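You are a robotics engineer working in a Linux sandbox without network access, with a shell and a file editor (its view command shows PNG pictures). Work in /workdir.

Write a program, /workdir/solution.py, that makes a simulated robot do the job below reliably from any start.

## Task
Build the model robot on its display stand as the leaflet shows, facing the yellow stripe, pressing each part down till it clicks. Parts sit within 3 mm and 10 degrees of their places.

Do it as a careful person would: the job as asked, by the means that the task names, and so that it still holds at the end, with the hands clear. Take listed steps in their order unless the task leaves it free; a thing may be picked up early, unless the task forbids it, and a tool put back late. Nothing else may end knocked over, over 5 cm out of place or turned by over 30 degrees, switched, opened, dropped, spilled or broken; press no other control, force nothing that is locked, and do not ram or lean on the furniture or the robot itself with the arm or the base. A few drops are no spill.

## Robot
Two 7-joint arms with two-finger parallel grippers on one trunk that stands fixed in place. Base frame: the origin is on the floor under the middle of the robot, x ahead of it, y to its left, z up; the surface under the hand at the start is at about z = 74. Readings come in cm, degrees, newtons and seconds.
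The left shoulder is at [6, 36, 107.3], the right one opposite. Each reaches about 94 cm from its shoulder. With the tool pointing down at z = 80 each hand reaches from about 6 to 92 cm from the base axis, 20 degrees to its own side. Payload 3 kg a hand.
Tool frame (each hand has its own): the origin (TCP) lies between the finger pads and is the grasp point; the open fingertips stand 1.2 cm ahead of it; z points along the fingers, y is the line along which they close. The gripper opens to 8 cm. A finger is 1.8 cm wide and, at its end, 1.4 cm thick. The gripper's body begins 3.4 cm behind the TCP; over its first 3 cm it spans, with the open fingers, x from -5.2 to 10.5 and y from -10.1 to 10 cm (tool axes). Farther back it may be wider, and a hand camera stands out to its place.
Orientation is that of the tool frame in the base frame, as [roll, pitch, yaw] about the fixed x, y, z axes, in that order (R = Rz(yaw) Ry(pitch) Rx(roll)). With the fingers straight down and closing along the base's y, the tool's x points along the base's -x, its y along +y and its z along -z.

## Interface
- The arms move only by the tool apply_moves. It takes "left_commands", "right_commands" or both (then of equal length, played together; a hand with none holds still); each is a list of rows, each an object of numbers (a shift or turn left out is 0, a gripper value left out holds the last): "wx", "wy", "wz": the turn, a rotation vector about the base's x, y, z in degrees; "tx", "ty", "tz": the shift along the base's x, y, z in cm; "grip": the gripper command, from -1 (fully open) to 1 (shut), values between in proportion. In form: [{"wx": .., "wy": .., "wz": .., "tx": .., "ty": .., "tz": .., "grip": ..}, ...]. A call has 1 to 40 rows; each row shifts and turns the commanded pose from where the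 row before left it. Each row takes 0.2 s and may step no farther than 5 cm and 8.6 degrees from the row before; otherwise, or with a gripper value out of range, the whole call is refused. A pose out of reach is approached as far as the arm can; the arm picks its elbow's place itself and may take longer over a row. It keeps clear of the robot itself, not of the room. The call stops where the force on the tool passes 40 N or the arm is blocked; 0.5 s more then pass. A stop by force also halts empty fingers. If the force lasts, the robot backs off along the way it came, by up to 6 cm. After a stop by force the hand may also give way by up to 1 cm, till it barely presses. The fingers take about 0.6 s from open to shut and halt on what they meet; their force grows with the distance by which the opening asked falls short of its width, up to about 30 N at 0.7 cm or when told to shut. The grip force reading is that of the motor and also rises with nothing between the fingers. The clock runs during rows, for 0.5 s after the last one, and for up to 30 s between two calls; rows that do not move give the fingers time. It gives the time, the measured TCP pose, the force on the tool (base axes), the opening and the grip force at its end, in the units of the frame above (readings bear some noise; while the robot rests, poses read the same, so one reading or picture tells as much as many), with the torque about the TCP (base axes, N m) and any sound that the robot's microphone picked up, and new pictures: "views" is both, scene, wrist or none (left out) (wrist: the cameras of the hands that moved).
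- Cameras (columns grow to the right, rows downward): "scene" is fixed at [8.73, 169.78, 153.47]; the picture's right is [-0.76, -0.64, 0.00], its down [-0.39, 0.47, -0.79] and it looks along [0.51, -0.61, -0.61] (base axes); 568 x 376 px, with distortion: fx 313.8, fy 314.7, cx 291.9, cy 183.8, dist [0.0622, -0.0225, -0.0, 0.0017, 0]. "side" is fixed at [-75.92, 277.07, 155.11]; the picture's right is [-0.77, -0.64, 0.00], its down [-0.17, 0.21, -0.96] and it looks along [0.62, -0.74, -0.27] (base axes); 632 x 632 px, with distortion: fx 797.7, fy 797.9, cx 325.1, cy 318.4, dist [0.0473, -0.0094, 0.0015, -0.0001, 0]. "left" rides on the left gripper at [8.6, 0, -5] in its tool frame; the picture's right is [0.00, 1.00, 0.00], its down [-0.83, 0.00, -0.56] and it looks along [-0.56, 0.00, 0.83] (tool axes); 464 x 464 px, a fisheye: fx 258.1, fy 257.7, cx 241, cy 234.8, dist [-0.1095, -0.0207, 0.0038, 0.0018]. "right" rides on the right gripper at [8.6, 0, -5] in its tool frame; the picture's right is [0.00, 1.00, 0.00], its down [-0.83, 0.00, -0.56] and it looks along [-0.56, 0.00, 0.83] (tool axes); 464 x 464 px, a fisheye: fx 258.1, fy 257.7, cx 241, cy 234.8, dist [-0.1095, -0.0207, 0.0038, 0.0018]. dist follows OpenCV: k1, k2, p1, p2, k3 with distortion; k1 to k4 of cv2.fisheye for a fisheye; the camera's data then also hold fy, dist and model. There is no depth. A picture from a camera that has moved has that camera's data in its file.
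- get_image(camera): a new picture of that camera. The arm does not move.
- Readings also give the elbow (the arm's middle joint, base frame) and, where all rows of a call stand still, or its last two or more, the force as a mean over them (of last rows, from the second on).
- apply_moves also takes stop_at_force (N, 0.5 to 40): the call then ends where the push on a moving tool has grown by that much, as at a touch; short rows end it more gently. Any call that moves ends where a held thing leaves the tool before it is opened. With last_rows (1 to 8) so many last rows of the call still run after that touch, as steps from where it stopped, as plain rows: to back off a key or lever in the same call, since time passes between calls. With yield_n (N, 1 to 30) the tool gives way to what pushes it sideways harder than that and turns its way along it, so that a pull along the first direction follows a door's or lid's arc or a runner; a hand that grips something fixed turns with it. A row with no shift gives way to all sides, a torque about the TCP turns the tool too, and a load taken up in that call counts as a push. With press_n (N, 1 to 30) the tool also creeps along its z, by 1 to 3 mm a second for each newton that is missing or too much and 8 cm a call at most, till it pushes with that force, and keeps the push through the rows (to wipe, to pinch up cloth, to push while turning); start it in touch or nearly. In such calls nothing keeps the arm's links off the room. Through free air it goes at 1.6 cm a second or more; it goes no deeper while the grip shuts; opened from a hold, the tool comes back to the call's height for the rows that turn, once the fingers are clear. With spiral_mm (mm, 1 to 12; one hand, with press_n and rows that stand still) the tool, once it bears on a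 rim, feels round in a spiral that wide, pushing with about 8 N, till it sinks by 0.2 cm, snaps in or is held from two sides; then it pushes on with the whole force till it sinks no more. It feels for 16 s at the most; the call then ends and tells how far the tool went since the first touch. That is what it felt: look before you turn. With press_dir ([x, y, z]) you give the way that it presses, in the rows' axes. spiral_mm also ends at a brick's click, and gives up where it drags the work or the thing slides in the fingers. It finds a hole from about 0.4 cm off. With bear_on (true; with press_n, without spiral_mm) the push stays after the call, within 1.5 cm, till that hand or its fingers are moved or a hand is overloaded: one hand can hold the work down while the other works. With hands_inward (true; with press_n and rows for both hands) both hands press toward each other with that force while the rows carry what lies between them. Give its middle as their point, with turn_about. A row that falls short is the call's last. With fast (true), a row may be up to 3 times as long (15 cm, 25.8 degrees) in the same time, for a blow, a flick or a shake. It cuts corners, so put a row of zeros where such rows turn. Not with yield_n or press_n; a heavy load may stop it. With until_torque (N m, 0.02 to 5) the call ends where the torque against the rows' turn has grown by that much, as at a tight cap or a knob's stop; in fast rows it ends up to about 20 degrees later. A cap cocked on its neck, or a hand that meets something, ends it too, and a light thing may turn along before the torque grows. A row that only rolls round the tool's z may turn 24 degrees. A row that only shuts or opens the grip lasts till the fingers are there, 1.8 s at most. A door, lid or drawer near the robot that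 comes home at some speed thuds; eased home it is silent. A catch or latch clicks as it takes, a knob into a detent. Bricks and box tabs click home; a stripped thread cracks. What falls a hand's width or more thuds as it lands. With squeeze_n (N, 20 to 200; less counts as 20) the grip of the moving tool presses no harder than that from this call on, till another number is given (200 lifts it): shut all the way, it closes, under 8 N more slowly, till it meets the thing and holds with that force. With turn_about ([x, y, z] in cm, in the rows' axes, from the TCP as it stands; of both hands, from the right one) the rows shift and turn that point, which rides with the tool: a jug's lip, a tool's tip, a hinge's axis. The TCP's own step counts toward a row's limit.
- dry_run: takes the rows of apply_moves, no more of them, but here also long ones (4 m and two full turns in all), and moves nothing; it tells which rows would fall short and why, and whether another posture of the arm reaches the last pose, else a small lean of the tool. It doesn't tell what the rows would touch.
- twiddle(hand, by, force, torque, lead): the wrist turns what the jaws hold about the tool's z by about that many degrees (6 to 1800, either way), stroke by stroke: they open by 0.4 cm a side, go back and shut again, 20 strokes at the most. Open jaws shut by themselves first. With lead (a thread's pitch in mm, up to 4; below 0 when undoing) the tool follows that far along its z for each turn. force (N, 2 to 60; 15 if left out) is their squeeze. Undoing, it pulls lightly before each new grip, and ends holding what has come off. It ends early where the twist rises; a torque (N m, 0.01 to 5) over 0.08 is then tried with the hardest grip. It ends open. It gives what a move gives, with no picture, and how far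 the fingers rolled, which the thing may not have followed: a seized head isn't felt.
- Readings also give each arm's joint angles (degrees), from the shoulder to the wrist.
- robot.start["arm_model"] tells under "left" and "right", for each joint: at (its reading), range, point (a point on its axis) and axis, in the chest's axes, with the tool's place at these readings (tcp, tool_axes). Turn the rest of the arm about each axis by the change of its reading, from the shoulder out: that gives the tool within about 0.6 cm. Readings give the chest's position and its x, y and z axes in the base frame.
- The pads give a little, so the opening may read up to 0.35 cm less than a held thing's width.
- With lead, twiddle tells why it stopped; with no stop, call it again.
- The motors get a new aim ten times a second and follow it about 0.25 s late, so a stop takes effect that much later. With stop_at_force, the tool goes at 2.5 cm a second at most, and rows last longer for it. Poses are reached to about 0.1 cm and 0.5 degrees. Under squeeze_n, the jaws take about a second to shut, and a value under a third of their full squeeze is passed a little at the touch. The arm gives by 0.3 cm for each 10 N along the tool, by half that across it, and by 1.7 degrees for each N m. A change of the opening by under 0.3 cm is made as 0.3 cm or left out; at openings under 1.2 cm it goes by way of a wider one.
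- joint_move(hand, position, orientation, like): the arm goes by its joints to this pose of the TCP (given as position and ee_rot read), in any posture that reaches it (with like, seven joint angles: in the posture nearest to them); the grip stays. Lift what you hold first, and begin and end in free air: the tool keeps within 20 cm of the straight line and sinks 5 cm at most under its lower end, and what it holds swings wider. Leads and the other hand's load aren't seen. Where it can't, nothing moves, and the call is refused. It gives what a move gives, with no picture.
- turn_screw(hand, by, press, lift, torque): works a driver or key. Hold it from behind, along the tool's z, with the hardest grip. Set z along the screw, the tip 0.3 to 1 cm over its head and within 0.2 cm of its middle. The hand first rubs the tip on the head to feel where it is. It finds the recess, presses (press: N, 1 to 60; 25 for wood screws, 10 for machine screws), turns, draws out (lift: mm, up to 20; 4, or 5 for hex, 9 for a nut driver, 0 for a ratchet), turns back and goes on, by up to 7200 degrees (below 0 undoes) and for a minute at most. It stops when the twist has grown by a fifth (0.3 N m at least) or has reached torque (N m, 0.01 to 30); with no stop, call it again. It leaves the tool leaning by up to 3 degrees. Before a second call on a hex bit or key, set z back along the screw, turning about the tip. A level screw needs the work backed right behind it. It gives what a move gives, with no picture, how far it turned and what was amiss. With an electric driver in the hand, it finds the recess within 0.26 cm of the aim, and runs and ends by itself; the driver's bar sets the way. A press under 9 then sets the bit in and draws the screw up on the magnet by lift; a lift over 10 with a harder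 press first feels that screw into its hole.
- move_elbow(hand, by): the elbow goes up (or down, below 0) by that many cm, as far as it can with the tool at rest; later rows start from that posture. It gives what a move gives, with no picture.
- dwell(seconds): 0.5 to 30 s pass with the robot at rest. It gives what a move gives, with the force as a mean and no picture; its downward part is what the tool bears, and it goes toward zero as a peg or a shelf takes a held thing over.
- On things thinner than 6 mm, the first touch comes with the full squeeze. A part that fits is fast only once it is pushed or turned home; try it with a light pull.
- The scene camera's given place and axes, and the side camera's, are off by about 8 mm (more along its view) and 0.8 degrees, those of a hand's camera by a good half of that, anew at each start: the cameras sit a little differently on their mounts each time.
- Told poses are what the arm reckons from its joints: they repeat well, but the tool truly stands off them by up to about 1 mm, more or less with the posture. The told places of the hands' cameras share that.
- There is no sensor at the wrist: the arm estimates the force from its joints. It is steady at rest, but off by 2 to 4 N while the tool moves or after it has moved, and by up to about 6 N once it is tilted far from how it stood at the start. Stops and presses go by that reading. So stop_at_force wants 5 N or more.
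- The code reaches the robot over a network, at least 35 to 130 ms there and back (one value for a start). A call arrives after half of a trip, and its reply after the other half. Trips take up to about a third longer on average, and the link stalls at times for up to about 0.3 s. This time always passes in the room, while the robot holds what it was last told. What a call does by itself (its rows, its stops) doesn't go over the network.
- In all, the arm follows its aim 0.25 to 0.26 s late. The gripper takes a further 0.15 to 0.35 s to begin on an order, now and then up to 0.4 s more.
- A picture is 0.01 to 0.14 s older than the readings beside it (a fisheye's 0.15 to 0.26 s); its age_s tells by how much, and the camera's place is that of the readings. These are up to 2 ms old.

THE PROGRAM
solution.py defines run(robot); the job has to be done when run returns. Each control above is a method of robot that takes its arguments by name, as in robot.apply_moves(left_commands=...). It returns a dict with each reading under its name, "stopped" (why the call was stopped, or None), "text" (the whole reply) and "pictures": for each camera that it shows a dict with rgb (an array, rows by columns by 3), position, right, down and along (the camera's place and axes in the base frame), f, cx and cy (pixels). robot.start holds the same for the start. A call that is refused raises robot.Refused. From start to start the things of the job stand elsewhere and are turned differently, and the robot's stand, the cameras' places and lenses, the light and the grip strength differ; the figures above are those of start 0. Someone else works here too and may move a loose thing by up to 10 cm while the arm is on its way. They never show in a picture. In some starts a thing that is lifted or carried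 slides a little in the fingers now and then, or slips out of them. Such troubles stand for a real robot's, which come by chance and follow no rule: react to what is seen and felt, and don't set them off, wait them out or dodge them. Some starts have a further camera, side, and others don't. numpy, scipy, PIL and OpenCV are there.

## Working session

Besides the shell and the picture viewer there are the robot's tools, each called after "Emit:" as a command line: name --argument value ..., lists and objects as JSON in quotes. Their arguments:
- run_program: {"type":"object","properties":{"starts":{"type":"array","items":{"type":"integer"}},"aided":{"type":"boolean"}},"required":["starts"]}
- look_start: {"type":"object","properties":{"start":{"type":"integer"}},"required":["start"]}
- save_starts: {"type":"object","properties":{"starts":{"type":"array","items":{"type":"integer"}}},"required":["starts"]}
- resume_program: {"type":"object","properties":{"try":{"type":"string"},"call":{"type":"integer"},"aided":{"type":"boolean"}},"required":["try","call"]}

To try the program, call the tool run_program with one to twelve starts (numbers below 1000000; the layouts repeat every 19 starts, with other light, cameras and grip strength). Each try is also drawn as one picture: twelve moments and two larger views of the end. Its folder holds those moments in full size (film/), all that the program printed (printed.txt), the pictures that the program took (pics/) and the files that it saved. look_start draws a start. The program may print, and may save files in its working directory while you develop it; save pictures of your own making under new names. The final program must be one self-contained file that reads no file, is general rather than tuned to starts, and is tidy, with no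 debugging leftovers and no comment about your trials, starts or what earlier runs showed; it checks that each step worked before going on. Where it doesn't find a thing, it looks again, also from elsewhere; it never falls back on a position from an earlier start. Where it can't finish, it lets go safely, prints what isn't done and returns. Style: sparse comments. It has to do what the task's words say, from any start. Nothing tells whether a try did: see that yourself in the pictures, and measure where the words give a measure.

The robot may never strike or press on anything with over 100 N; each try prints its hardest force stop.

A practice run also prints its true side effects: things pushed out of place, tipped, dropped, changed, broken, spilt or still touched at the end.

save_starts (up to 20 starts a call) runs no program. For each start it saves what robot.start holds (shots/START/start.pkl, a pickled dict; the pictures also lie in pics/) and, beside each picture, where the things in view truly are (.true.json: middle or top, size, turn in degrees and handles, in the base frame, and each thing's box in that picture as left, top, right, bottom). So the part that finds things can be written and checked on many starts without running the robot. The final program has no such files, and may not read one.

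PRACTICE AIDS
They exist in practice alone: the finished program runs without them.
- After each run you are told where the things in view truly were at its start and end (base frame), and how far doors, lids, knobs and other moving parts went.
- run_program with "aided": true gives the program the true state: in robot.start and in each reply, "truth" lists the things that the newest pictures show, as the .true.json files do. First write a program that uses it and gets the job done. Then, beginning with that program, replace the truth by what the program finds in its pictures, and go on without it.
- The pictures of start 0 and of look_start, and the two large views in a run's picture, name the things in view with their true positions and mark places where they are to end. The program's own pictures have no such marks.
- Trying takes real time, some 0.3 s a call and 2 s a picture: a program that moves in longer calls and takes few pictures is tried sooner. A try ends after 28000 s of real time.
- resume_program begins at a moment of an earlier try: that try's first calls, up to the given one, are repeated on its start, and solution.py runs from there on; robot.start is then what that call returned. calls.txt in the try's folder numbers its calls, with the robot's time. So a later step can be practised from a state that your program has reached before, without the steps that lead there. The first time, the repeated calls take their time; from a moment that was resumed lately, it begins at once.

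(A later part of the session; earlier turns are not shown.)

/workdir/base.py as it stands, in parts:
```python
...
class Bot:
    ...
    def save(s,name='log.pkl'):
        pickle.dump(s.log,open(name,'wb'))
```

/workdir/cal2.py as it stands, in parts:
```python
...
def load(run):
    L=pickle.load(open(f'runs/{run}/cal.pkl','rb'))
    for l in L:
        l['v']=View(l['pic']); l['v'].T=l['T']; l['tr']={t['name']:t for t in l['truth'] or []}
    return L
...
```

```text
truly, at the end (base frame, cm): red trimmed leg middle [71.6, -7.7, 80.0], turned -90.0 degrees; green trimmed leg middle [71.7, -12.3, 80.0], turned -89.0 degrees; robot waist middle [72.1, -10.0, 84.2], turned -90.0 degrees; robot chest middle [73.0, -10.0, 87.3], turned -90.0 degrees; robot backpack middle [75.0, -10.0, 88.4], turned -90.0 degrees; red trimmed arm middle [70.0, -5.4, 86.1], turned -90.0 degrees; red shoulder guard middle [72.2, -4.7, 89.5], turned -90.0 degrees; green trimmed arm middle [70.1, -14.7, 86.1], turned -90.0 degrees; green shoulder guard middle [72.3, -15.3, 89.5], turned -90.0 degrees; robot head middle [72.2, -10.0, 90.7], turned -90.0 degrees; yellow beacon middle [72.2, -10.0, 92.7], turned -64.0 degrees; robot shield middle [67.2, -15.6, 84.5], turned -90.0 degrees; robot mallet middle [67.5, -4.6, 87.3], turned -89.0 degrees; wind-up radio crank middle [73.9, 45.8, 83.9], turned to -0.0 degrees (shut 0.0, open 360.0); spares drawer middle [68.1, -80.4, 102.4], slid to 0.0 (shut 0.0, open 9.5); washers drawer middle [68.1, -80.4, 108.3], slid to 0.0 (shut 0.0, open 9.5)
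truly, parts that move: calculator clear button slides from 0 (shut) to 2 (open) mm: -0 at the start, -0 to -0 on the way, -0 at the end; wind-up radio crank turns from 0 (shut) to 360 (open) degrees: -0 at the start, -0 to -0 on the way, -0 at the end; calculator zero button slides from 0 (shut) to 2 (open) mm: -0 at the start, -0 to -0 on the way, -0 at the end; spares drawer slides from 0 (shut) to 95 (open) mm: 0 at the start, 0 to 0 on the way, 0 at the end; washers drawer slides from 0 (shut) to 95 (open) mm: 0 at the start, 0 to 0 on the way, 0 at the end; cells drawer slides from 0 (shut) to 95 (open) mm: -0 at the start, -0 to -0 on the way, -0 at the end; calculator plus button slides from 0 (shut) to 2 (open) mm: -0 at the start, -0 to -0 on the way, -0 at the end; calculator equals button slides from 0 (shut) to 2 (open) mm: -0 at the start, -0 to -0 on the way, -0 at the end
All parts are on the model.

start 166: the program ran to its end; ended at 1785 s after 1005 calls; force stops 0; side effects: none; picture: runs/036_start166/film.png
truly, at the start (base frame, cm): red trimmed leg middle [40.7, -2.3, 76.4], turned 161.0 degrees; green trimmed leg middle [44.5, -11.8, 76.3], turned -83.0 degrees; robot waist middle [51.7, 19.2, 76.0], turned 66.0 degrees; robot chest middle [59.5, 29.6, 77.3], turned -138.0 degrees; robot backpack middle [44.1, 34.8, 75.8], turned -144.0 degrees; red trimmed arm middle [54.6, 9.3, 76.7], turned 136.0 degrees; red shoulder guard middle [46.7, 10.7, 75.6], turned 13.0 degrees; green trimmed arm middle [53.3, -39.9, 76.2], turned -140.0 degrees; green shoulder guard middle [40.6, -29.2, 75.3], turned 90.0 degrees; robot head middle [62.4, -23.9, 76.4], turned -100.0 degrees; yellow beacon middle [46.3, -36.6, 75.6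], turned 32.0 degrees; robot shield middle [55.0, -45.9, 75.9], turned -140.0 degrees; robot mallet middle [45.3, -42.7, 75.6], turned -95.0 degrees; calculator clear button middle [69.1, 14.0, 75.6], slid to -0.0 (shut 0.0, open 0.2); calculator zero button middle [69.1, 11.3, 75.6], slid to -0.0 (shut 0.0, open 0.2); calculator one button middle [71.6, 14.0, 75.6], slid to -0.0 (shut 0.0, open 0.2)
truly, at the end (base frame, cm): red trimmed leg middle [56.5, -2.6, 80.0], turned -90.0 degrees; green trimmed leg middle [56.5, -7.2, 80.0], turned -90.0 degrees; robot waist middle [57.0, -4.9, 84.2], turned -90.0 degrees; robot chest middle [57.9, -5.0, 87.3], turned -91.0 degrees; robot backpack middle [59.9, -5.0, 88.3], turned -90.0 degrees; red trimmed arm middle [55.0, -0.2, 86.1], turned -91.0 degrees; red shoulder guard middle [57.2, 0.4, 89.5], turned -90.0 degrees; green trimmed arm middle [54.9, -9.6, 86.1], turned -90.0 degrees; green shoulder guard middle [57.1, -10.2, 89.5], turned -91.0 degrees; robot head middle [57.1, -4.9, 90.7], turned -90.0 degrees; yellow beacon middle [57.1, -4.9, 92.7], turned -155.0 degrees; robot shield middle [52.0, -10.5, 84.5], turned -91.0 degrees; robot mallet middle [52.5, 0.6, 87.3], turned -91.0 degrees; wind-up radio crank middle [61.3, 47.8, 83.9], turned to -0.0 degrees (shut 0.0, open 360.0); spares drawer middle [53.1, -75.4, 102.4], slid to 0.0 (shut 0.0, open 9.5); wind-up radio mode switch middle [57.8, 48.5, 77.1], slid to 0.0 (shut 0.0, open 1.6)
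truly, parts that move: calculator clear button slides from 0 (shut) to 2 (open) mm: -0 at the start, -0 to -0 on the way, -0 at the end; calculator zero button slides from 0 (shut) to 2 (open) mm: -0 at the start, -0 to -0 on the way, -0 at the end; calculator one button slides from 0 (shut) to 2 (open) mm: -0 at the start, -0 to -0 on the way, -0 at the end; calculator plus button slides from 0 (shut) to 2 (open) mm: -0 at the start, -0 to -0 on the way, -0 at the end; calculator equals button slides from 0 (shut) to 2 (open) mm: -0 at the start, -0 to -0 on the way, -0 at the end; wind-up radio crank turns from 0 (shut) to 360 (open) degrees: -0 at the start, -0 to -0 on the way, -0 at the end; wind-up radio mode switch slides from 0 (shut) to 16 (open) mm: 0 at the start, 0 to 0 on the way, 0 at the end; right pencil drawer slides from 0 (shut) to 300 (open) mm: 0 at the start, 0 to 0 on the way, 0 at the end
All parts are on the model.
On the way, the beacon slipped out of the right hand; the green guard slipped out of the left hand; the green guard slipped out of the left hand.

start 167: the program ran to its end; ended at 1588 s after 957 calls; force stops 0; side effects: none; picture: runs/036_start167/film.png
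truly, at the start (base frame, cm): red trimmed leg middle [48.9, -0.7, 76.4], turned -50.0 degrees; green trimmed leg middle [54.3, -23.2, 76.3], turned -176.0 degrees; robot waist middle [51.1, 10.2, 76.0], turned -175.0 degrees; robot chest middle [64.7, 30.1, 77.3], turned -86.0 degrees; robot backpack middle [70.1, 19.1, 75.9], turned 95.0 degrees; red trimmed arm middle [52.4, 16.2, 76.7], turned -56.0 degrees; red shoulder guard middle [45.2, 31.4, 75.2], turned -3.0 degrees; green trimmed arm middle [62.2, -17.7, 76.2], turned -51.0 degrees; green shoulder guard middle [52.9, -11.5, 75.6], turned 46.0 degrees; robot head middle [68.7, -26.9, 76.4], turned -60.0 degrees; yellow beacon middle [44.4, -10.3, 75.0], turned -170.0 degrees; robot shield middle [68.0, -40.1, 75.7], turned -18.0 degrees; robot mallet middle [43.8, -27.6, 74.9], turned -178.0 degrees; robot leaflet middle [82.9, -18.0, 87.3], turned -90.0 degrees; wind-up radio crank middle [63.1, 57.6, 83.9], turned to -0.0 degrees (shut 0.0, open 360.0); calculator clear button middle [74.1, 24.0, 75.6], slid to -0.0 (shut 0.0, open 0.2)
truly, at the end (base frame, cm): red trimmed leg middle [61.6, 7.4, 80.0], turned -90.0 degrees; green trimmed leg middle [61.6, 2.8, 80.0], turned -90.0 degrees; robot waist middle [62.1, 5.1, 84.2], turned -90.0 degrees; robot chest middle [63.0, 5.1, 87.3], turned -89.0 degrees; robot backpack middle [65.0, 5.1, 88.3], turned -90.0 degrees; red trimmed arm middle [59.9, 9.7, 86.1], turned -89.0 degrees; red shoulder guard middle [62.1, 10.4, 89.5], turned -89.0 degrees; green trimmed arm middle [60.1, 0.4, 86.1], turned -90.0 degrees; green shoulder guard middle [62.3, -0.2, 89.5], turned -90.0 degrees; robot head middle [62.2, 5.1, 90.8], turned -90.0 degrees; yellow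 beacon middle [62.2, 5.1, 92.7], turned -147.0 degrees; robot shield middle [57.2, -0.5, 84.5], turned -87.0 degrees; robot mallet middle [57.4, 10.5, 87.3], turned -89.0 degrees; wind-up radio crank middle [63.1, 57.6, 83.9], turned to -0.0 degrees (shut 0.0, open 360.0); spares drawer middle [58.1, -65.4, 102.4], slid to 0.0 (shut 0.0, open 9.5); wind-up radio mode switch middle [59.7, 58.8, 77.1], slid to 0.0 (shut 0.0, open 1.6)
truly, parts that move: wind-up radio crank turns from 0 (shut) to 360 (open) degrees: -0 at the start, -0 to -0 on the way, -0 at the end; calculator clear button slides from 0 (shut) to 2 (open) mm: -0 at the start, -0 to -0 on the way, -0 at the end; calculator plus button slides from 0 (shut) to 2 (open) mm: -0 at the start, -0 to -0 on the way, -0 at the end; calculator zero button slides from 0 (shut) to 2 (open) mm: -0 at the start, -0 to -0 on the way, -0 at the end; calculator equals button slides from 0 (shut) to 2 (open) mm: -0 at the start, -0 to -0 on the way, -0 at the end; wind-up radio mode switch slides from 0 (shut) to 16 (open) mm: 0 at the start, 0 to 0 on the way, 0 at the end; right pencil drawer slides from 0 (shut) to 300 (open) mm: 0 at the start, 0 to 0 on the way, 0 at the end; spares drawer slides from 0 (shut) to 95 (open) mm: 0 at the start, 0 to 0 on the way, 0 at the end
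All parts are on the model.

start 168: the program ran to its end; ended at 1623 s after 997 calls; force stops 0; side effects: none; picture: runs/036_start168/film.png
truly, at the start (base frame, cm): red trimmed leg middle [66.6, -5.1, 76.4], turned 40.0 degrees; green trimmed leg middle [70.6, -50.0, 76.1], turned -87.0 degrees; robot waist middle [71.2, 19.5, 76.0], turned -90.0 degrees; robot chest middle [67.3, 9.3, 77.3], turned -80.0 degrees; robot backpack middle [72.1, 33.2, 75.8], turned 93.0 degrees; red trimmed arm middle [74.9, 7.4, 76.7], turned -123.0 degrees; red shoulder guard middle [59.9, 25.4, 75.2], turned 162.0 degrees; green trimmed arm middle [71.5, -40.9, 76.2], turned 87.0 degrees; green shoulder guard middle [63.7, -12.4, 75.6], turned -30.0 degrees; robot head middle [70.6, -32.5, 76.4], turned -125.0 degrees; yellow beacon middle [63.1, -43.7, 75.5], turned -37.0 degrees; robot shield middle [71.7, -24.9, 75.9], turned -101.0 degrees; robot mallet middle [61.4, -20.0, 75.3], turned -148.0 degrees; wind-up radio crank middle [80.6, 45.1, 83.9], turned to -0.0 degrees (shut 0.0, open 360.0); washers drawer middle [73.1, -75.4, 108.3], slid to 0.0 (shut 0.0, open 9.5); spares drawer middle [73.1, -75.4, 102.4], slid to 0.0 (shut 0.0, open 9.5)
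truly, at the end (base frame, cm): red trimmed leg middle [76.7, -3.2, 80.0], turned -90.0 degrees; green trimmed leg middle [76.7, -7.8, 80.0], turned -90.0 degrees; robot waist middle [77.2, -5.5, 84.2], turned -89.0 degrees; robot chest middle [78.0, -5.5, 87.3], turned -91.0 degrees; robot backpack middle [80.1, -5.5, 88.3], turned -90.0 degrees; red trimmed arm middle [75.1, -0.8, 86.1], turned -90.0 degrees; red shoulder guard middle [77.3, -0.2, 89.5], turned -90.0 degrees; green trimmed arm middle [75.0, -10.1, 86.1], turned -90.0 degrees; green shoulder guard middle [77.2, -10.8, 89.5], turned -91.0 degrees; robot head middle [77.3, -5.5, 90.7], turned -90.0 degrees; yellow beacon middle [77.3, -5.5, 92.7], turned 117.0 degrees; robot shield middle [72.1, -10.9, 84.5], turned -91.0 degrees; robot mallet middle [72.6, 0.1, 87.3], turned 90.0 degrees; wind-up radio crank middle [80.6, 45.1, 83.9], turned to -0.0 degrees (shut 0.0, open 360.0); wind-up radio mode switch middle [77.0, 45.8, 77.1], slid to 0.0 (shut 0.0, open 1.6); spares drawer middle [73.1, -75.4, 102.4], slid to 0.0 (shut 0.0, open 9.5)
truly, parts that move: wind-up radio crank turns from 0 (shut) to 360 (open) degrees: -0 at the start, -0 to -0 on the way, -0 at the end; washers drawer slides from 0 (shut) to 95 (open) mm: 0 at the start, 0 to 0 on the way, 0 at the end; spares drawer slides from 0 (shut) to 95 (open) mm: 0 at the start, 0 to 0 on the way, 0 at the end; cells drawer slides from 0 (shut) to 95 (open) mm: -0 at the start, -0 to -0 on the way, -0 at the end; calculator plus button slides from 0 (shut) to 2 (open) mm: -0 at the start, -0 to -0 on the way, -0 at the end; calculator clear button slides from 0 (shut) to 2 (open) mm: -0 at the start, -0 to -0 on the way, -0 at the end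; calculator zero button slides from 0 (shut) to 2 (open) mm: -0 at the start, -0 to -0 on the way, -0 at the end; calculator equals button slides from 0 (shut) to 2 (open) mm: -0 at the start, -0 to -0 on the way, -0 at the end
All parts are on the model.
On the way, a joint came apart.

start 169: the program ran to its end; ended at 1651 s after 972 calls; force stops 0; side effects: none; picture: runs/036_start169/film.png
truly, at the start (base frame, cm): red trimmed leg middle [61.9, 4.2, 76.4], turned 19.0 degrees; green trimmed leg middle [62.1, -6.9, 76.3], turned 94.0 degrees; robot waist middle [55.2, 24.2, 75.7], turned -105.0 degrees; robot chest middle [61.5, 12.4, 77.3], turned 100.0 degrees; robot backpack middle [66.2, 55.3, 75.5], turned 85.0 degrees; red trimmed arm middle [71.8, 23.6, 76.7], turned 1.0 degrees; red shoulder guard middle [55.9, 38.9, 75.4], turned 179.0 degrees; green trimmed arm middle [76.2, -3.9, 76.2], turned 122.0 degrees; green shoulder guard middle [66.4, -11.8, 75.6], turned 93.0 degrees; robot head middle [79.8, -33.0, 76.4], turned 13.0 degrees; yellow beacon middle [79.1, -15.8, 75.5], turned 97.0 degrees; robot shield middle [64.3, -19.7, 75.9], turned 58.0 degrees; robot mallet middle [62.8, -27.4, 75.6], turned -176.0 degrees; display stand middle [72.0, 10.0, 75.8], turned -90.0 degrees; blue craft board middle [68.5, 10.0, 76.2], turned -90.0 degrees; calculator plus button middle [84.1, 20.9, 75.6], slid to -0.0 (shut 0.0, open 0.2)
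truly, at the end (base frame, cm): red trimmed leg middle [71.6, 12.2, 80.0], turned -89.0 degrees; green trimmed leg middle [71.6, 7.6, 80.0], turned -89.0 degrees; robot waist middle [72.1, 9.9, 84.2], turned -90.0 degrees; robot chest middle [73.0, 9.9, 87.3], turned -90.0 degrees; robot backpack middle [75.0, 9.9, 88.3], turned -90.0 degrees; red trimmed arm middle [70.0, 14.6, 86.1], turned -90.0 degrees; red shoulder guard middle [72.2, 15.2, 89.5], turned -90.0 degrees; green trimmed arm middle [70.0, 5.2, 86.1], turned -90.0 degrees; green shoulder guard middle [72.2, 4.6, 89.5], turned 90.0 degrees; robot head middle [72.2, 9.9, 90.7], turned -90.0 degrees; yellow beacon middle [72.2, 9.9, 92.7], turned -67.0 degrees; robot shield middle [67.1, 4.4, 84.5], turned -88.0 degrees; robot mallet middle [67.5, 15.4, 87.3], turned -90.0 degrees; wind-up radio crank middle [74.2, 64.4, 83.9], turned to -0.0 degrees (shut 0.0, open 360.0); spares drawer middle [68.1, -60.4, 102.4], slid to 0.0 (shut 0.0, open 9.5); washers drawer middle [68.1, -60.4, 108.3], slid to 0.0 (shut 0.0, open 9.5)
truly, parts that move: calculator plus button slides from 0 (shut) to 2 (open) mm: -0 at the start, -0 to -0 on the way, -0 at the end; spares drawer slides from 0 (shut) to 95 (open) mm: 0 at the start, 0 to 0 on the way, 0 at the end; washers drawer slides from 0 (shut) to 95 (open) mm: 0 at the start, 0 to 0 on the way, 0 at the end; calculator clear button slides from 0 (shut) to 2 (open) mm: -0 at the start, -0 to -0 on the way, -0 at the end; calculator zero button slides from 0 (shut) to 2 (open) mm: -0 at the start, -0 to -0 on the way, -0 at the end; calculator equals button slides from 0 (shut) to 2 (open) mm: -0 at the start, -0 to -0 on the way, -0 at the end; wind-up radio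 crank turns from 0 (shut) to 360 (open) degrees: -0 at the start, -0 to -0 on the way, -0 at the end; wind-up radio mode switch slides from 0 (shut) to 16 (open) mm: 0 at the start, 0 to 0 on the way, 0 at the end
All parts are on the model.

start 170: the program ran to its end; ended at 1614 s after 996 calls; force stops 0; side effects: none; picture: runs/036_start170/film.png
truly, at the start (base frame, cm): red trimmed leg middle [58.7, 25.8, 76.4], turned -60.0 degrees; green trimmed leg middle [67.4, -21.6, 76.3], turned 38.0 degrees; robot waist middle [61.3, 1.9, 76.0], turned -67.0 degrees; robot chest middle [74.7, 25.1, 77.3], turned -86.0 degrees; robot backpack middle [69.2, 45.2, 75.5], turned -88.0 degrees; red trimmed arm middle [75.5, 16.6, 76.7], turned 126.0 degrees; red shoulder guard middle [65.4, 35.6, 75.6], turned -160.0 degrees; green trimmed arm middle [75.9, -15.6, 76.2], turned 115.0 degrees; green shoulder guard middle [75.6, -23.9, 75.6], turned -18.0 degrees; robot head middle [57.3, -8.3, 76.4], turned 167.0 degrees; yellow beacon middle [68.7, -34.1, 75.5], turned -13.0 degrees; robot shield middle [55.2, -38.6, 75.7], turned 146.0 degrees; robot mallet middle [79.7, -30.3, 75.3], turned 0.0 degrees; blue craft board middle [68.5, 0.0, 76.2], turned -90.0 degrees; display stand middle [72.0, 0.0, 75.8], turned -90.0 degrees
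truly, at the end (base frame, cm): red trimmed leg middle [71.7, 2.3, 80.0], turned -90.0 degrees; green trimmed leg middle [71.7, -2.3, 80.0], turned -90.0 degrees; robot waist middle [72.2, 0.0, 84.2], turned -90.0 degrees; robot chest middle [73.0, 0.0, 87.3], turned -90.0 degrees; robot backpack middle [75.1, 0.0, 88.3], turned -89.0 degrees; red trimmed arm middle [70.0, 4.7, 86.1], turned -90.0 degrees; red shoulder guard middle [72.2, 5.3, 89.5], turned 90.0 degrees; green trimmed arm middle [70.1, -4.7, 86.1], turned -90.0 degrees; green shoulder guard middle [72.3, -5.3, 89.5], turned -90.0 degrees; robot head middle [72.3, 0.0, 90.7], turned -89.0 degrees; yellow beacon middle [72.3, 0.0, 92.7], turned 160.0 degrees; robot shield middle [67.1, -5.5, 84.5], turned -88.0 degrees; robot mallet middle [67.5, 5.5, 87.3], turned -90.0 degrees; wind-up radio crank middle [77.1, 53.5, 83.9], turned to -0.0 degrees (shut 0.0, open 360.0); spares drawer middle [68.1, -70.4, 102.4], slid to 0.0 (shut 0.0, open 9.5); washers drawer middle [68.1, -70.4, 108.3], slid to 0.0 (shut 0.0, open 9.5)
truly, parts that move: spares drawer slides from 0 (shut) to 95 (open) mm: 0 at the start, 0 to 0 on the way, 0 at the end; washers drawer slides from 0 (shut) to 95 (open) mm: 0 at the start, 0 to 0 on the way, 0 at the end; calculator plus button slides from 0 (shut) to 2 (open) mm: -0 at the start, -0 to -0 on the way, -0 at the end; calculator clear button slides from 0 (shut) to 2 (open) mm: -0 at the start, -0 to -0 on the way, -0 at the end; calculator zero button slides from 0 (shut) to 2 (open) mm: -0 at the start, -0 to -0 on the way, -0 at the end; calculator equals button slides from 0 (shut) to 2 (open) mm: -0 at the start, -0 to -0 on the way, -0 at the end; wind-up radio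 crank turns from 0 (shut) to 360 (open) degrees: -0 at the start, -0 to -0 on the way, -0 at the end; wind-up radio mode switch slides from 0 (shut) to 16 (open) mm: 0 at the start, 0 to 0 on the way, 0 at the end
All parts are on the model.

start 171: the program ran to its end; ended at 1772 s after 1045 calls; force stops 0; side effects: none; picture: runs/036_start171/film.png
truly, at the start (base frame, cm): red trimmed leg middle [65.3, 12.2, 76.4], turned 19.0 degrees; green trimmed leg middle [62.1, -36.5, 76.3], turned -95.0 degrees; robot waist middle [63.6, 20.7, 76.0], turned -170.0 degrees; robot chest middle [66.9, 31.1, 77.3], turned 91.0 degrees; robot backpack middle [71.8, 40.7, 75.8], turned -78.0 degrees; red trimmed arm middle [51.7, 1.8, 76.7], turned 107.0 degrees; red shoulder guard middle [50.6, 34.2, 75.4], turned -64.0 degrees; green trimmed arm middle [74.8, -33.4, 75.9], turned -7.0 degrees; green shoulder guard middle [71.9, -14.4, 75.6], turned -109.0 degrees; robot head middle [50.4, -24.4, 76.1], turned -23.0 degrees; yellow beacon middle [74.9, -25.0, 75.5], turned -22.0 degrees; robot shield middle [64.0, -30.0, 75.9], turned 102.0 degrees; robot mallet middle [57.4, -37.7, 75.6], turned 41.0 degrees; robot leaflet middle [87.9, -23.0, 87.3], turned -90.0 degrees; calculator clear button middle [79.1, 19.0, 75.6], slid to -0.0 (shut 0.0, open 0.2); calculator zero button middle [79.1, 16.3, 75.6], slid to -0.0 (shut 0.0, open 0.2)
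truly, at the end (base frame, cm): red trimmed leg middle [66.6, 2.5, 80.0], turned -90.0 degrees; green trimmed leg middle [66.6, -2.1, 80.0], turned -90.0 degrees; robot waist middle [67.1, 0.2, 84.2], turned -90.0 degrees; robot chest middle [68.0, 0.2, 87.3], turned -90.0 degrees; robot backpack middle [70.0, 0.2, 88.4], turned -90.0 degrees; red trimmed arm middle [65.0, 4.8, 86.1], turned -90.0 degrees; red shoulder guard middle [67.2, 5.5, 89.5], turned -90.0 degrees; green trimmed arm middle [65.0, -4.5, 86.1], turned -90.0 degrees; green shoulder guard middle [67.2, -5.1, 89.5], turned -90.0 degrees; robot head middle [67.2, 0.2, 90.7], turned -90.0 degrees; yellow beacon middle [67.2, 0.2, 92.7], turned 153.0 degrees; robot shield middle [62.1, -5.3, 84.5], turned -90.0 degrees; robot mallet middle [62.5, 5.6, 87.3], turned -90.0 degrees; spares drawer middle [63.1, -70.4, 102.4], slid to 0.0 (shut 0.0, open 9.5); washers drawer middle [63.1, -70.4, 108.3], slid to 0.0 (shut 0.0, open 9.5); wind-up radio crank middle [70.5, 58.6, 83.9], turned to -0.0 degrees (shut 0.0, open 360.0)
truly, parts that move: calculator clear button slides from 0 (shut) to 2 (open) mm: -0 at the start, -0 to -0 on the way, -0 at the end; calculator zero button slides from 0 (shut) to 2 (open) mm: -0 at the start, -0 to -0 on the way, -0 at the end; spares drawer slides from 0 (shut) to 95 (open) mm: 0 at the start, 0 to 0 on the way, 0 at the end; washers drawer slides from 0 (shut) to 95 (open) mm: 0 at the start, 0 to 0 on the way, 0 at the end; calculator plus button slides from 0 (shut) to 2 (open) mm: -0 at the start, -0 to -0 on the way, -0 at the end; calculator equals button slides from 0 (shut) to 2 (open) mm: -0 at the start, -0 to -0 on the way, -0 at the end; wind-up radio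 crank turns from 0 (shut) to 360 (open) degrees: -0 at the start, -0 to -0 on the way, -0 at the end; top desk drawer slides from 0 (shut) to 364 (open) mm: 0 at the start, 0 to 0 on the way, 0 at the end
All parts are on the model.
On the way, something thudded; the beacon slipped out of the right hand; the beacon slipped out of the right hand.

start 172: the program ran to its end; ended at 1636 s after 950 calls; force stops 0; side effects: none; picture: runs/036_start172/film.png
truly, at the start (base frame, cm): red trimmed leg middle [46.2, 24.5, 76.4], turned -105.0 degrees; green trimmed leg middle [52.6, -3.0, 76.3], turned -10.0 degrees; robot waist middle [66.4, 22.3, 76.0], turned -96.0 degrees; robot chest middle [55.3, 18.5, 77.3], turned -156.0 degrees; robot backpack middle [51.2, 44.0, 75.8], turned 23.0 degrees; red trimmed arm middle [48.1, 9.5, 76.7], turned 98.0 degrees; red shoulder guard middle [57.0, 36.3, 75.6], turned 27.0 degrees; green trimmed arm middle [56.8, -11.3, 76.2], turned 171.0 degrees; green shoulder guard middle [46.1, -17.1, 75.5], turned 105.0 degrees; robot head middle [67.9, -30.2, 76.4], turned 97.0 degrees; yellow beacon middle [69.4, -20.6, 75.5], turned 56.0 degrees; robot shield middle [46.4, -25.7, 75.9], turned 128.0 degrees; robot mallet middle [49.1, -35.1, 75.6], turned -140.0 degrees; robot leaflet middle [82.9, -18.0, 87.3], turned -90.0 degrees; display stand middle [62.0, 5.0, 75.8], turned -90.0 degrees; blue craft board middle [58.5, 5.0, 76.2], turned -90.0 degrees
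truly, at the end (base frame, cm): red trimmed leg middle [61.6, 7.3, 80.0], turned -90.0 degrees; green trimmed leg middle [61.7, 2.7, 80.0], turned -89.0 degrees; robot waist middle [62.1, 5.0, 84.2], turned -90.0 degrees; robot chest middle [63.0, 4.9, 87.3], turned -90.0 degrees; robot backpack middle [65.1, 4.9, 88.3], turned -90.0 degrees; red trimmed arm middle [60.1, 9.6, 86.1], turned -90.0 degrees; red shoulder guard middle [62.3, 10.3, 89.5], turned -90.0 degrees; green trimmed arm middle [60.0, 0.3, 86.1], turned -90.0 degrees; green shoulder guard middle [62.2, -0.3, 89.5], turned -90.0 degrees; robot head middle [62.2, 5.0, 90.7], turned -90.0 degrees; yellow beacon middle [62.2, 5.0, 92.7], turned 159.0 degrees; robot shield middle [57.1, -0.6, 84.5], turned -89.0 degrees; robot mallet middle [57.6, 10.5, 87.3], turned -90.0 degrees; wind-up radio crank middle [66.4, 62.0, 83.9], turned to -0.0 degrees (shut 0.0, open 360.0); spares drawer middle [58.1, -65.4, 102.4], slid to 0.0 (shut 0.0, open 9.5); washers drawer middle [58.1, -65.4, 108.3], slid to 0.0 (shut 0.0, open 9.5)
truly, parts that move: spares drawer slides from 0 (shut) to 95 (open) mm: 0 at the start, 0 to 0 on the way, 0 at the end; washers drawer slides from 0 (shut) to 95 (open) mm: 0 at the start, 0 to 0 on the way, 0 at the end; cells drawer slides from 0 (shut) to 95 (open) mm: -0 at the start, -0 to -0 on the way, -0 at the end; calculator plus button slides from 0 (shut) to 2 (open) mm: -0 at the start, -0 to -0 on the way, -0 at the end; calculator clear button slides from 0 (shut) to 2 (open) mm: -0 at the start, -0 to -0 on the way, -0 at the end; calculator zero button slides from 0 (shut) to 2 (open) mm: -0 at the start, -0 to -0 on the way, -0 at the end; calculator equals button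 slides from 0 (shut) to 2 (open) mm: -0 at the start, -0 to -0 on the way, -0 at the end; wind-up radio crank turns from 0 (shut) to 360 (open) degrees: -0 at the start, -0 to -0 on the way, -0 at the end
All parts are on the model.

start 173: the program ran to its end; ended at 1681 s after 1068 calls; force stops 0; side effects: none; picture: runs/036_start173/film.png
truly, at the start (base frame, cm): red trimmed leg middle [64.3, 17.6, 76.4], turned -72.0 degrees; green trimmed leg middle [72.4, -23.6, 76.3], turned 70.0 degrees; robot waist middle [61.2, 26.5, 76.0], turned 133.0 degrees; robot chest middle [74.4, 15.3, 77.3], turned -53.0 degrees; robot backpack middle [61.0, 40.5, 75.8], turned 118.0 degrees; red trimmed arm middle [57.2, 5.1, 76.7], turned 101.0 degrees; red shoulder guard middle [76.1, 34.9, 75.6], turned 81.0 degrees; green trimmed arm middle [72.6, -15.7, 76.2], turned 84.0 degrees; green shoulder guard middle [76.4, -44.5, 75.4], turned -117.0 degrees; robot head middle [62.1, -36.7, 76.4], turned 173.0 degrees; yellow beacon middle [82.3, -33.5, 74.8], turned -16.0 degrees; robot shield middle [75.1, -31.5, 75.9], turned 81.0 degrees; robot mallet middle [60.8, -10.4, 75.6], turned -85.0 degrees; robot leaflet middle [92.9, -23.0, 87.3], turned -90.0 degrees; display stand middle [72.0, 0.0, 75.8], turned -90.0 degrees; blue craft board middle [68.5, 0.0, 76.2], turned -90.0 degrees
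truly, at the end (base frame, cm): red trimmed leg middle [71.6, 2.3, 80.0], turned -90.0 degrees; green trimmed leg middle [71.6, -2.3, 80.0], turned -90.0 degrees; robot waist middle [72.1, 0.0, 84.2], turned -90.0 degrees; robot chest middle [72.9, 0.0, 87.3], turned -90.0 degrees; robot backpack middle [75.0, 0.0, 88.3], turned -91.0 degrees; red trimmed arm middle [70.0, 4.7, 86.1], turned -90.0 degrees; red shoulder guard middle [72.2, 5.3, 89.5], turned -89.0 degrees; green trimmed arm middle [70.0, -4.7, 86.1], turned -90.0 degrees; green shoulder guard middle [72.2, -5.3, 89.5], turned 90.0 degrees; robot head middle [72.2, 0.0, 90.7], turned -90.0 degrees; yellow beacon middle [72.2, 0.0, 92.7], turned 158.0 degrees; robot shield middle [67.1, -5.5, 84.5], turned -90.0 degrees; robot mallet middle [67.5, 5.5, 87.3], turned -90.0 degrees; spares drawer middle [68.1, -70.4, 102.4], slid to 0.0 (shut 0.0, open 9.5); washers drawer middle [68.1, -70.4, 108.3], slid to 0.0 (shut 0.0, open 9.5); wind-up radio crank middle [76.1, 56.6, 83.9], turned to -0.0 degrees (shut 0.0, open 360.0)
truly, parts that move: spares drawer slides from 0 (shut) to 95 (open) mm: 0 at the start, 0 to 0 on the way, 0 at the end; washers drawer slides from 0 (shut) to 95 (open) mm: 0 at the start, 0 to 0 on the way, 0 at the end; cells drawer slides from 0 (shut) to 95 (open) mm: -0 at the start, -0 to -0 on the way, -0 at the end; calculator plus button slides from 0 (shut) to 2 (open) mm: -0 at the start, -0 to -0 on the way, -0 at the end; calculator clear button slides from 0 (shut) to 2 (open) mm: -0 at the start, -0 to -0 on the way, -0 at the end; calculator zero button slides from 0 (shut) to 2 (open) mm: -0 at the start, -0 to -0 on the way, -0 at the end; calculator equals button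 slides from 0 (shut) to 2 (open) mm: -0 at the start, -0 to -0 on the way, -0 at the end; wind-up radio crank turns from 0 (shut) to 360 (open) degrees: -0 at the start, -0 to -0 on the way, -0 at the end
All parts are on the model.
```

```bash
cd /workdir; ls; ls *.md notes* 2>/dev/null; grep -n -i "symm\|twin\|alike\|half turn" solution.py | head -20; grep -n -i -A8 "def guard\|'mallet':\|'beacon':\|guard'" src/b_shapes.py | head -120
```

```text
base.py
build.py
cal1.py
cal2.py
cam.py
d1.py
d10.py
d11.py
d12.py
d13.py
d14.py
d15.py
d16.py
d17.py
d18.py
d19.py
d2.py
d20.py
d21.py
d22.py
d23.py
d24.py
d25.py
d26.py
d27.py
d28.py
d29.py
d3.py
d30.py
d31.py
d32.py
d33.py
d34.py
d35.py
d36.py
d37.py
d38.py
d39.py
d4.py
d40.py
d41.py
d42.py
d43.py
d44.py
d45.py
d46.py
d47.py
d48.py
d49.py
d5.py
d50.py
d51.py
d52.py
d53.py
d54.py
d55.py
d56.py
d57.py
d58.py
d59.py
d6.py
d60.py
d61.py
d62.py
d63.py
d64.py
d65.py
d66.py
d67.py
d68.py
d69.py
d7.py
d70.py
d71.py
d72.py
d73.py
d74.py
d75.py
d76.py
d77.py
d8.py
d80.py
d9.py
dev_log.py
dev_survey.py
dimfit.py
dims.py
dv.py
ed.py
faces.py
fake.py
fuzz.py
init9.py
meas.py
mk.py
model.py
parts.py
pics
poses9.pkl
runs
shots
show.py
solution.py
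solution_run035.py
src
src_bak1
src_bak2
src_bak3
src_bak4
src_bak5
src_bak6
src_bak7
start0
sv.py
t1.py
t_col.py
t_ik.py
tab.py
tr.sh
trace.txt
v
vis.py
x1.py
x9.py
x_tail.py
161:def red_twin(solids):
242:    'green leg': LEG, 'red leg': red_twin(LEG),
254:    'green arm': ARM, 'red arm': red_twin(ARM),
260:    'green guard': GUARD, 'red guard': red_twin(GUARD),
289:def symmetries(name):
308:        twins = symmetries(name)[:, :3, :3] @ -face[:3]
309:        if steady > steadiness and all(angle(twins, U[2, :3]).min() > 20 for U in found):
613:                f[0] *= 0 if distance < 1.5 and alike(name, T, f[2], 1.5, 40) else .93 ** sameness
617:def alike(name, A, B, distance, degrees):
618:    """Whether two poses of a part are near the same, its symmetry aside."""
619:    turned = np.degrees(norm(untwist(inv(A) @ B @ symmetries(name))[:, 3:])).min()
1323:        ups = [(rest @ symmetries(name))[:, 2, :3] for rest in rests(name, 0)]
1445:    keys = (symmetries(name)[:, None] @ every.pose).reshape(-1, len(every.pose), 16) @ np.sqrt(np.arange(16) + 2.1)
1451:    twins = pose @ symmetries(name)
1452:    pose = twins[np.abs(twins[:, 1, :3]).max(1).round(3).argmax()]
1465:    straight = alike(load.name, load.pose, inv(square.pose), .5, 9)
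1601:        """For each grasp of the part at T, the least cost over the part's symmetries, and the tool's pose."""
1602:        i, turned = np.flatnonzero(np.isfinite(cost)), T @ symmetries(self.name)
1627:        shape, turned = SHAPES[self.name], symmetries(self.name)
1765:        turned = symmetries(self.name)
132:    'beacon': [rod(DARK, 0, 0, (0, .8), (.72, .8)), rod(YELLOW, 0, 0, (.72, .78), (1.3, .78), (1.7, .58), (1.97, .25))],
133:    'green guard': GUARD, 'red guard': red_twin(GUARD),
134-    'shield': [block(GREY, -.77, .77, -1.1, .7, 0, 1.38, .08),
135-               slab(WHITE, [(2.97, -1.98), (2.97, 1.98), (-1.55, 1.98), (-3.05, 1), (-3.05, -1), (-1.55, -1.98)],
136-                    -1.5, -1.1, axis=1)],
137:    'mallet': [block(DARK, -.68, .68, -.68, .68, 0, 1.38, .08), rod(GREY, 0, 0, (1.38, .32), (4.02, .32)),
138-               block(YELLOW, -.78, .78, -1.47, 1.47, 4.02, 5.57, .12)],
139-}
140-SHAPES = {name: Shape(solids) for name, solids in SOLIDS.items()}
141-
142-# The leaflet's order, with each part's socket in the stand's frame.
143-SEATS = {'green leg': (2.1, 0, 0), 'red leg': (-2.1, 0, 0), 'waist': (0, 0, 6.8), 'chest': (0, 0, 8.5),
144-         'backpack': (0, 2.8, 9.8), 'green arm': (3.43, 0, 11.2), 'red arm': (-3.43, 0, 11.2), 'head': (0, 0, 12.9),
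145:         'beacon': (0, 0, 15.5), 'green guard': (5.3, 0, 12.5), 'red guard': (-5.3, 0, 12.5),
146:         'mallet': (-5.5, -4.7, 8.3), 'shield': (5.5, -4.7, 8.3)}
147-
148-# A push far from the model's middle would prise its waist off. The free hand takes that load at one of
149-# these spots, propping the model up (1) or holding its other side down (-1).
150-BRACES = {'green arm': [(-3.4, 0, 11.88, -1), (-1.8, 0, 12.87, -1)], 'red arm': [(5.3, 0, 13.18, -1)],
151:          'green guard': [(6.53, 0, 6.65, 1), (-5.3, 0, 13.18, -1)],
152:          'red guard': [(-6.53, 0, 6.65, 1), (5.3, 0, 14.12, -1)],
153-          'shield': [(6.38, -4.9, 6.75, 1), (6.38, -4.5, 6.75, 1), (6.66, -3.6, 6.63, 1)],
154:          'mallet': [(-6.38, -5.1, 6.75, 1), (-5.93, -5.58, 6.75, 1), (-6.38, -4.5, 6.75, 1)]}
155-UNBRACED = 4  # how far from the middle a push may do without a brace
156-
157-
158-def lever(name):
159-    return norm(SEATS[name][:2])
160-
161-
162-def symmetries(name):
163:    period = {'beacon': 15, 'mallet': 180, 'green guard': 180, 'red guard': 180}.get(name, 360)
164-    return turn(Z, np.arange(0, 360, period))
165-
166-
167-@lru_cache(None)
168-def rests(name, steadiness):
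169-    """The poses on the plane z = 0, with the middle over the origin, from which a part takes so many degrees to tip."""
170-    shape = SHAPES[name]
171-    volumes = [ConvexHull(solid.corners).volume for solid in shape.solids]
```

```bash
cd /workdir && ls start0/pics; ls shots | head -30; python3 - <<'E'
import json,glob
f=sorted(glob.glob('shots/0/pics/*scene*.true.json'))
print(f)
d=json.load(open(f[0]))
L=d if isinstance(d,list) else d.get('things',d)
for t in L:
    if any(k in str(t) for k in ('guard','mallet','beacon','stand')): print(t)
E
```

```text
000_left.json
000_left.png
000_right.json
000_right.png
000_scene.json
000_scene.png
000_side.json
000_side.png
0
1
10
11
12
13
14
15
16
17
18
2
3
4
5
6
7
8
9
['shots/0/pics/000_scene.true.json']
{'name': 'red shoulder guard', 'centre': [50.6, 34.2, 75.4], 'size': [2.8, 3.0, 1.6], 'yaw': -64.0, 'tilt': 17, 'foot_top_z': [74.0, 76.7], 'box': [411, 141, 419, 148]}
{'name': 'green shoulder guard', 'centre': [71.9, -14.4, 75.6], 'size': [2.8, 3.0, 1.6], 'yaw': -109.0, 'tilt': 0, 'foot_top_z': [74.8, 76.4], 'box': [413, 98, 419, 103]}
{'name': 'yellow beacon', 'centre': [74.9, -25.0, 75.5], 'size': [1.6, 1.6, 2.0], 'yaw': -22.0, 'tilt': 90, 'foot_top_z': [74.5, 76.6]}
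{'name': 'robot mallet', 'centre': [57.4, -37.7, 75.6], 'size': [1.6, 3.0, 5.6], 'yaw': 41.0, 'tilt': 89, 'foot_top_z': [74.7, 76.4], 'box': [450, 91, 462, 96]}
```

View /workdir/runs/036_start168/film.png

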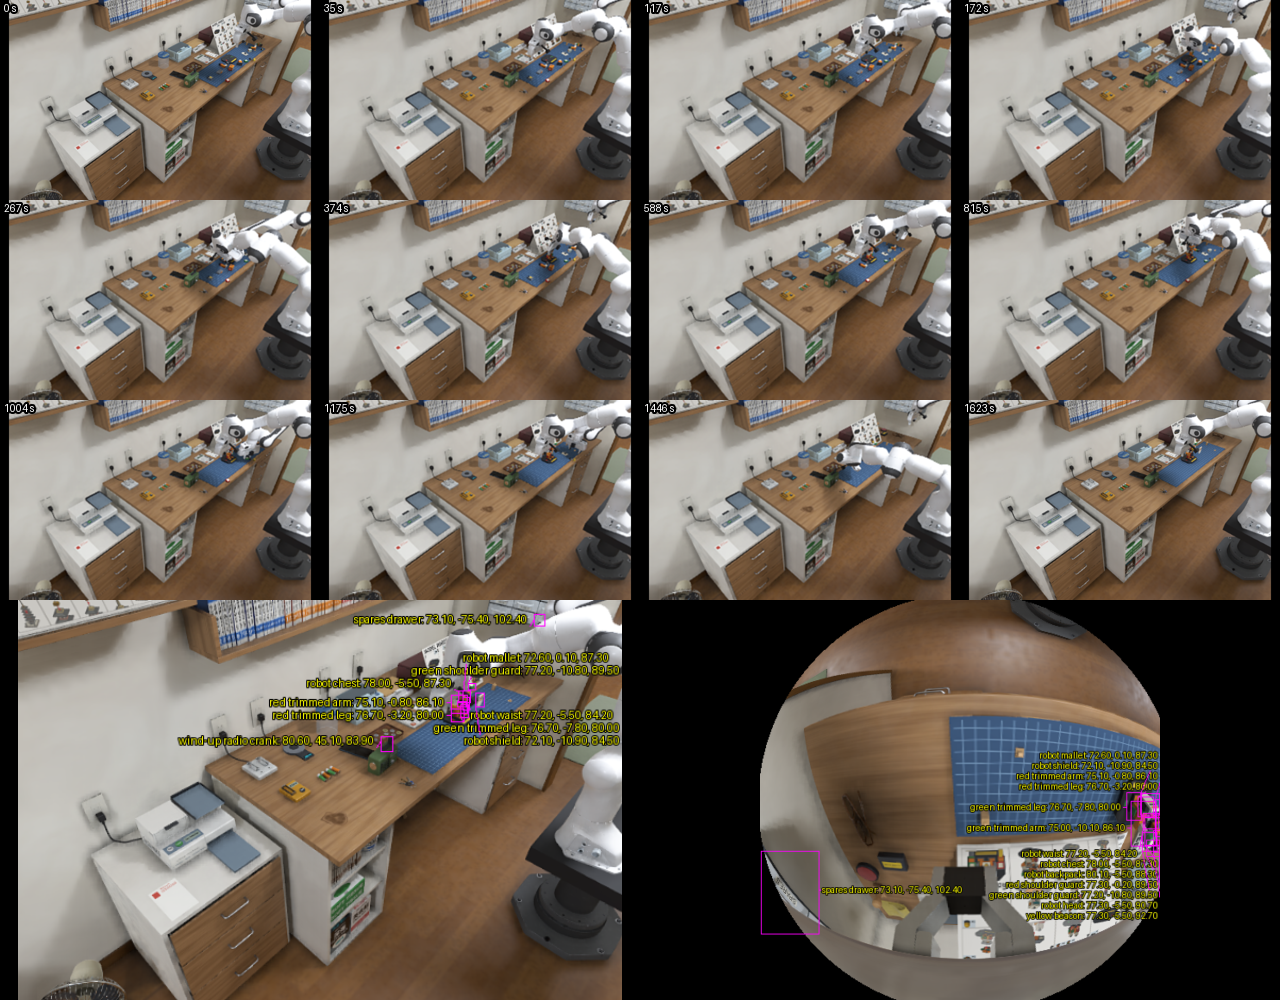

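```bash
cd /workdir; grep -n -A3 "^GUARD" src/b_shapes.py
```

```text
110:GUARD = [block(GREEN, -1.37, 1.37, -1.47, 1.47, 0, 1.56, .3), block(WHITE, -.9, .9, -1, 1, 1.56, 1.62)]
111-SOLIDS = {
112-    'stand': [Solid(DARK, np.array(plinth(.15, -1.4) + plinth(0, -1.22) + plinth(0, -.18) + plinth(.15, 0)), True),
113-              block(GREEN, 4, 5.2, -.8, .8, 0, .03), block(RED, -5.2, -4, -.8, .8, 0, .03),
```

```bash
cd /workdir && python3 - <<'E'
from PIL import Image, ImageDraw
import glob
rows=[162,163,168,169]
W=Image.new('RGB',(6*310,len(rows)*310))
for r,s in enumerate(rows):
    fs=sorted(glob.glob(f'runs/036_start{s}/pics/*.png'), key=lambda f:int(f.split('/')[-1].split('_')[0]))
    for c,f in enumerate(fs[-6:]):
        im=Image.open(f).convert('RGB').resize((310,310),Image.LANCZOS); ImageDraw.Draw(im).text((2,2),f'{s} '+f.split('/')[-1],fill='yellow'); W.paste(im,(c*310,r*310))
W.save('/tmp/last.png')
E
```

```text
(no output)
```

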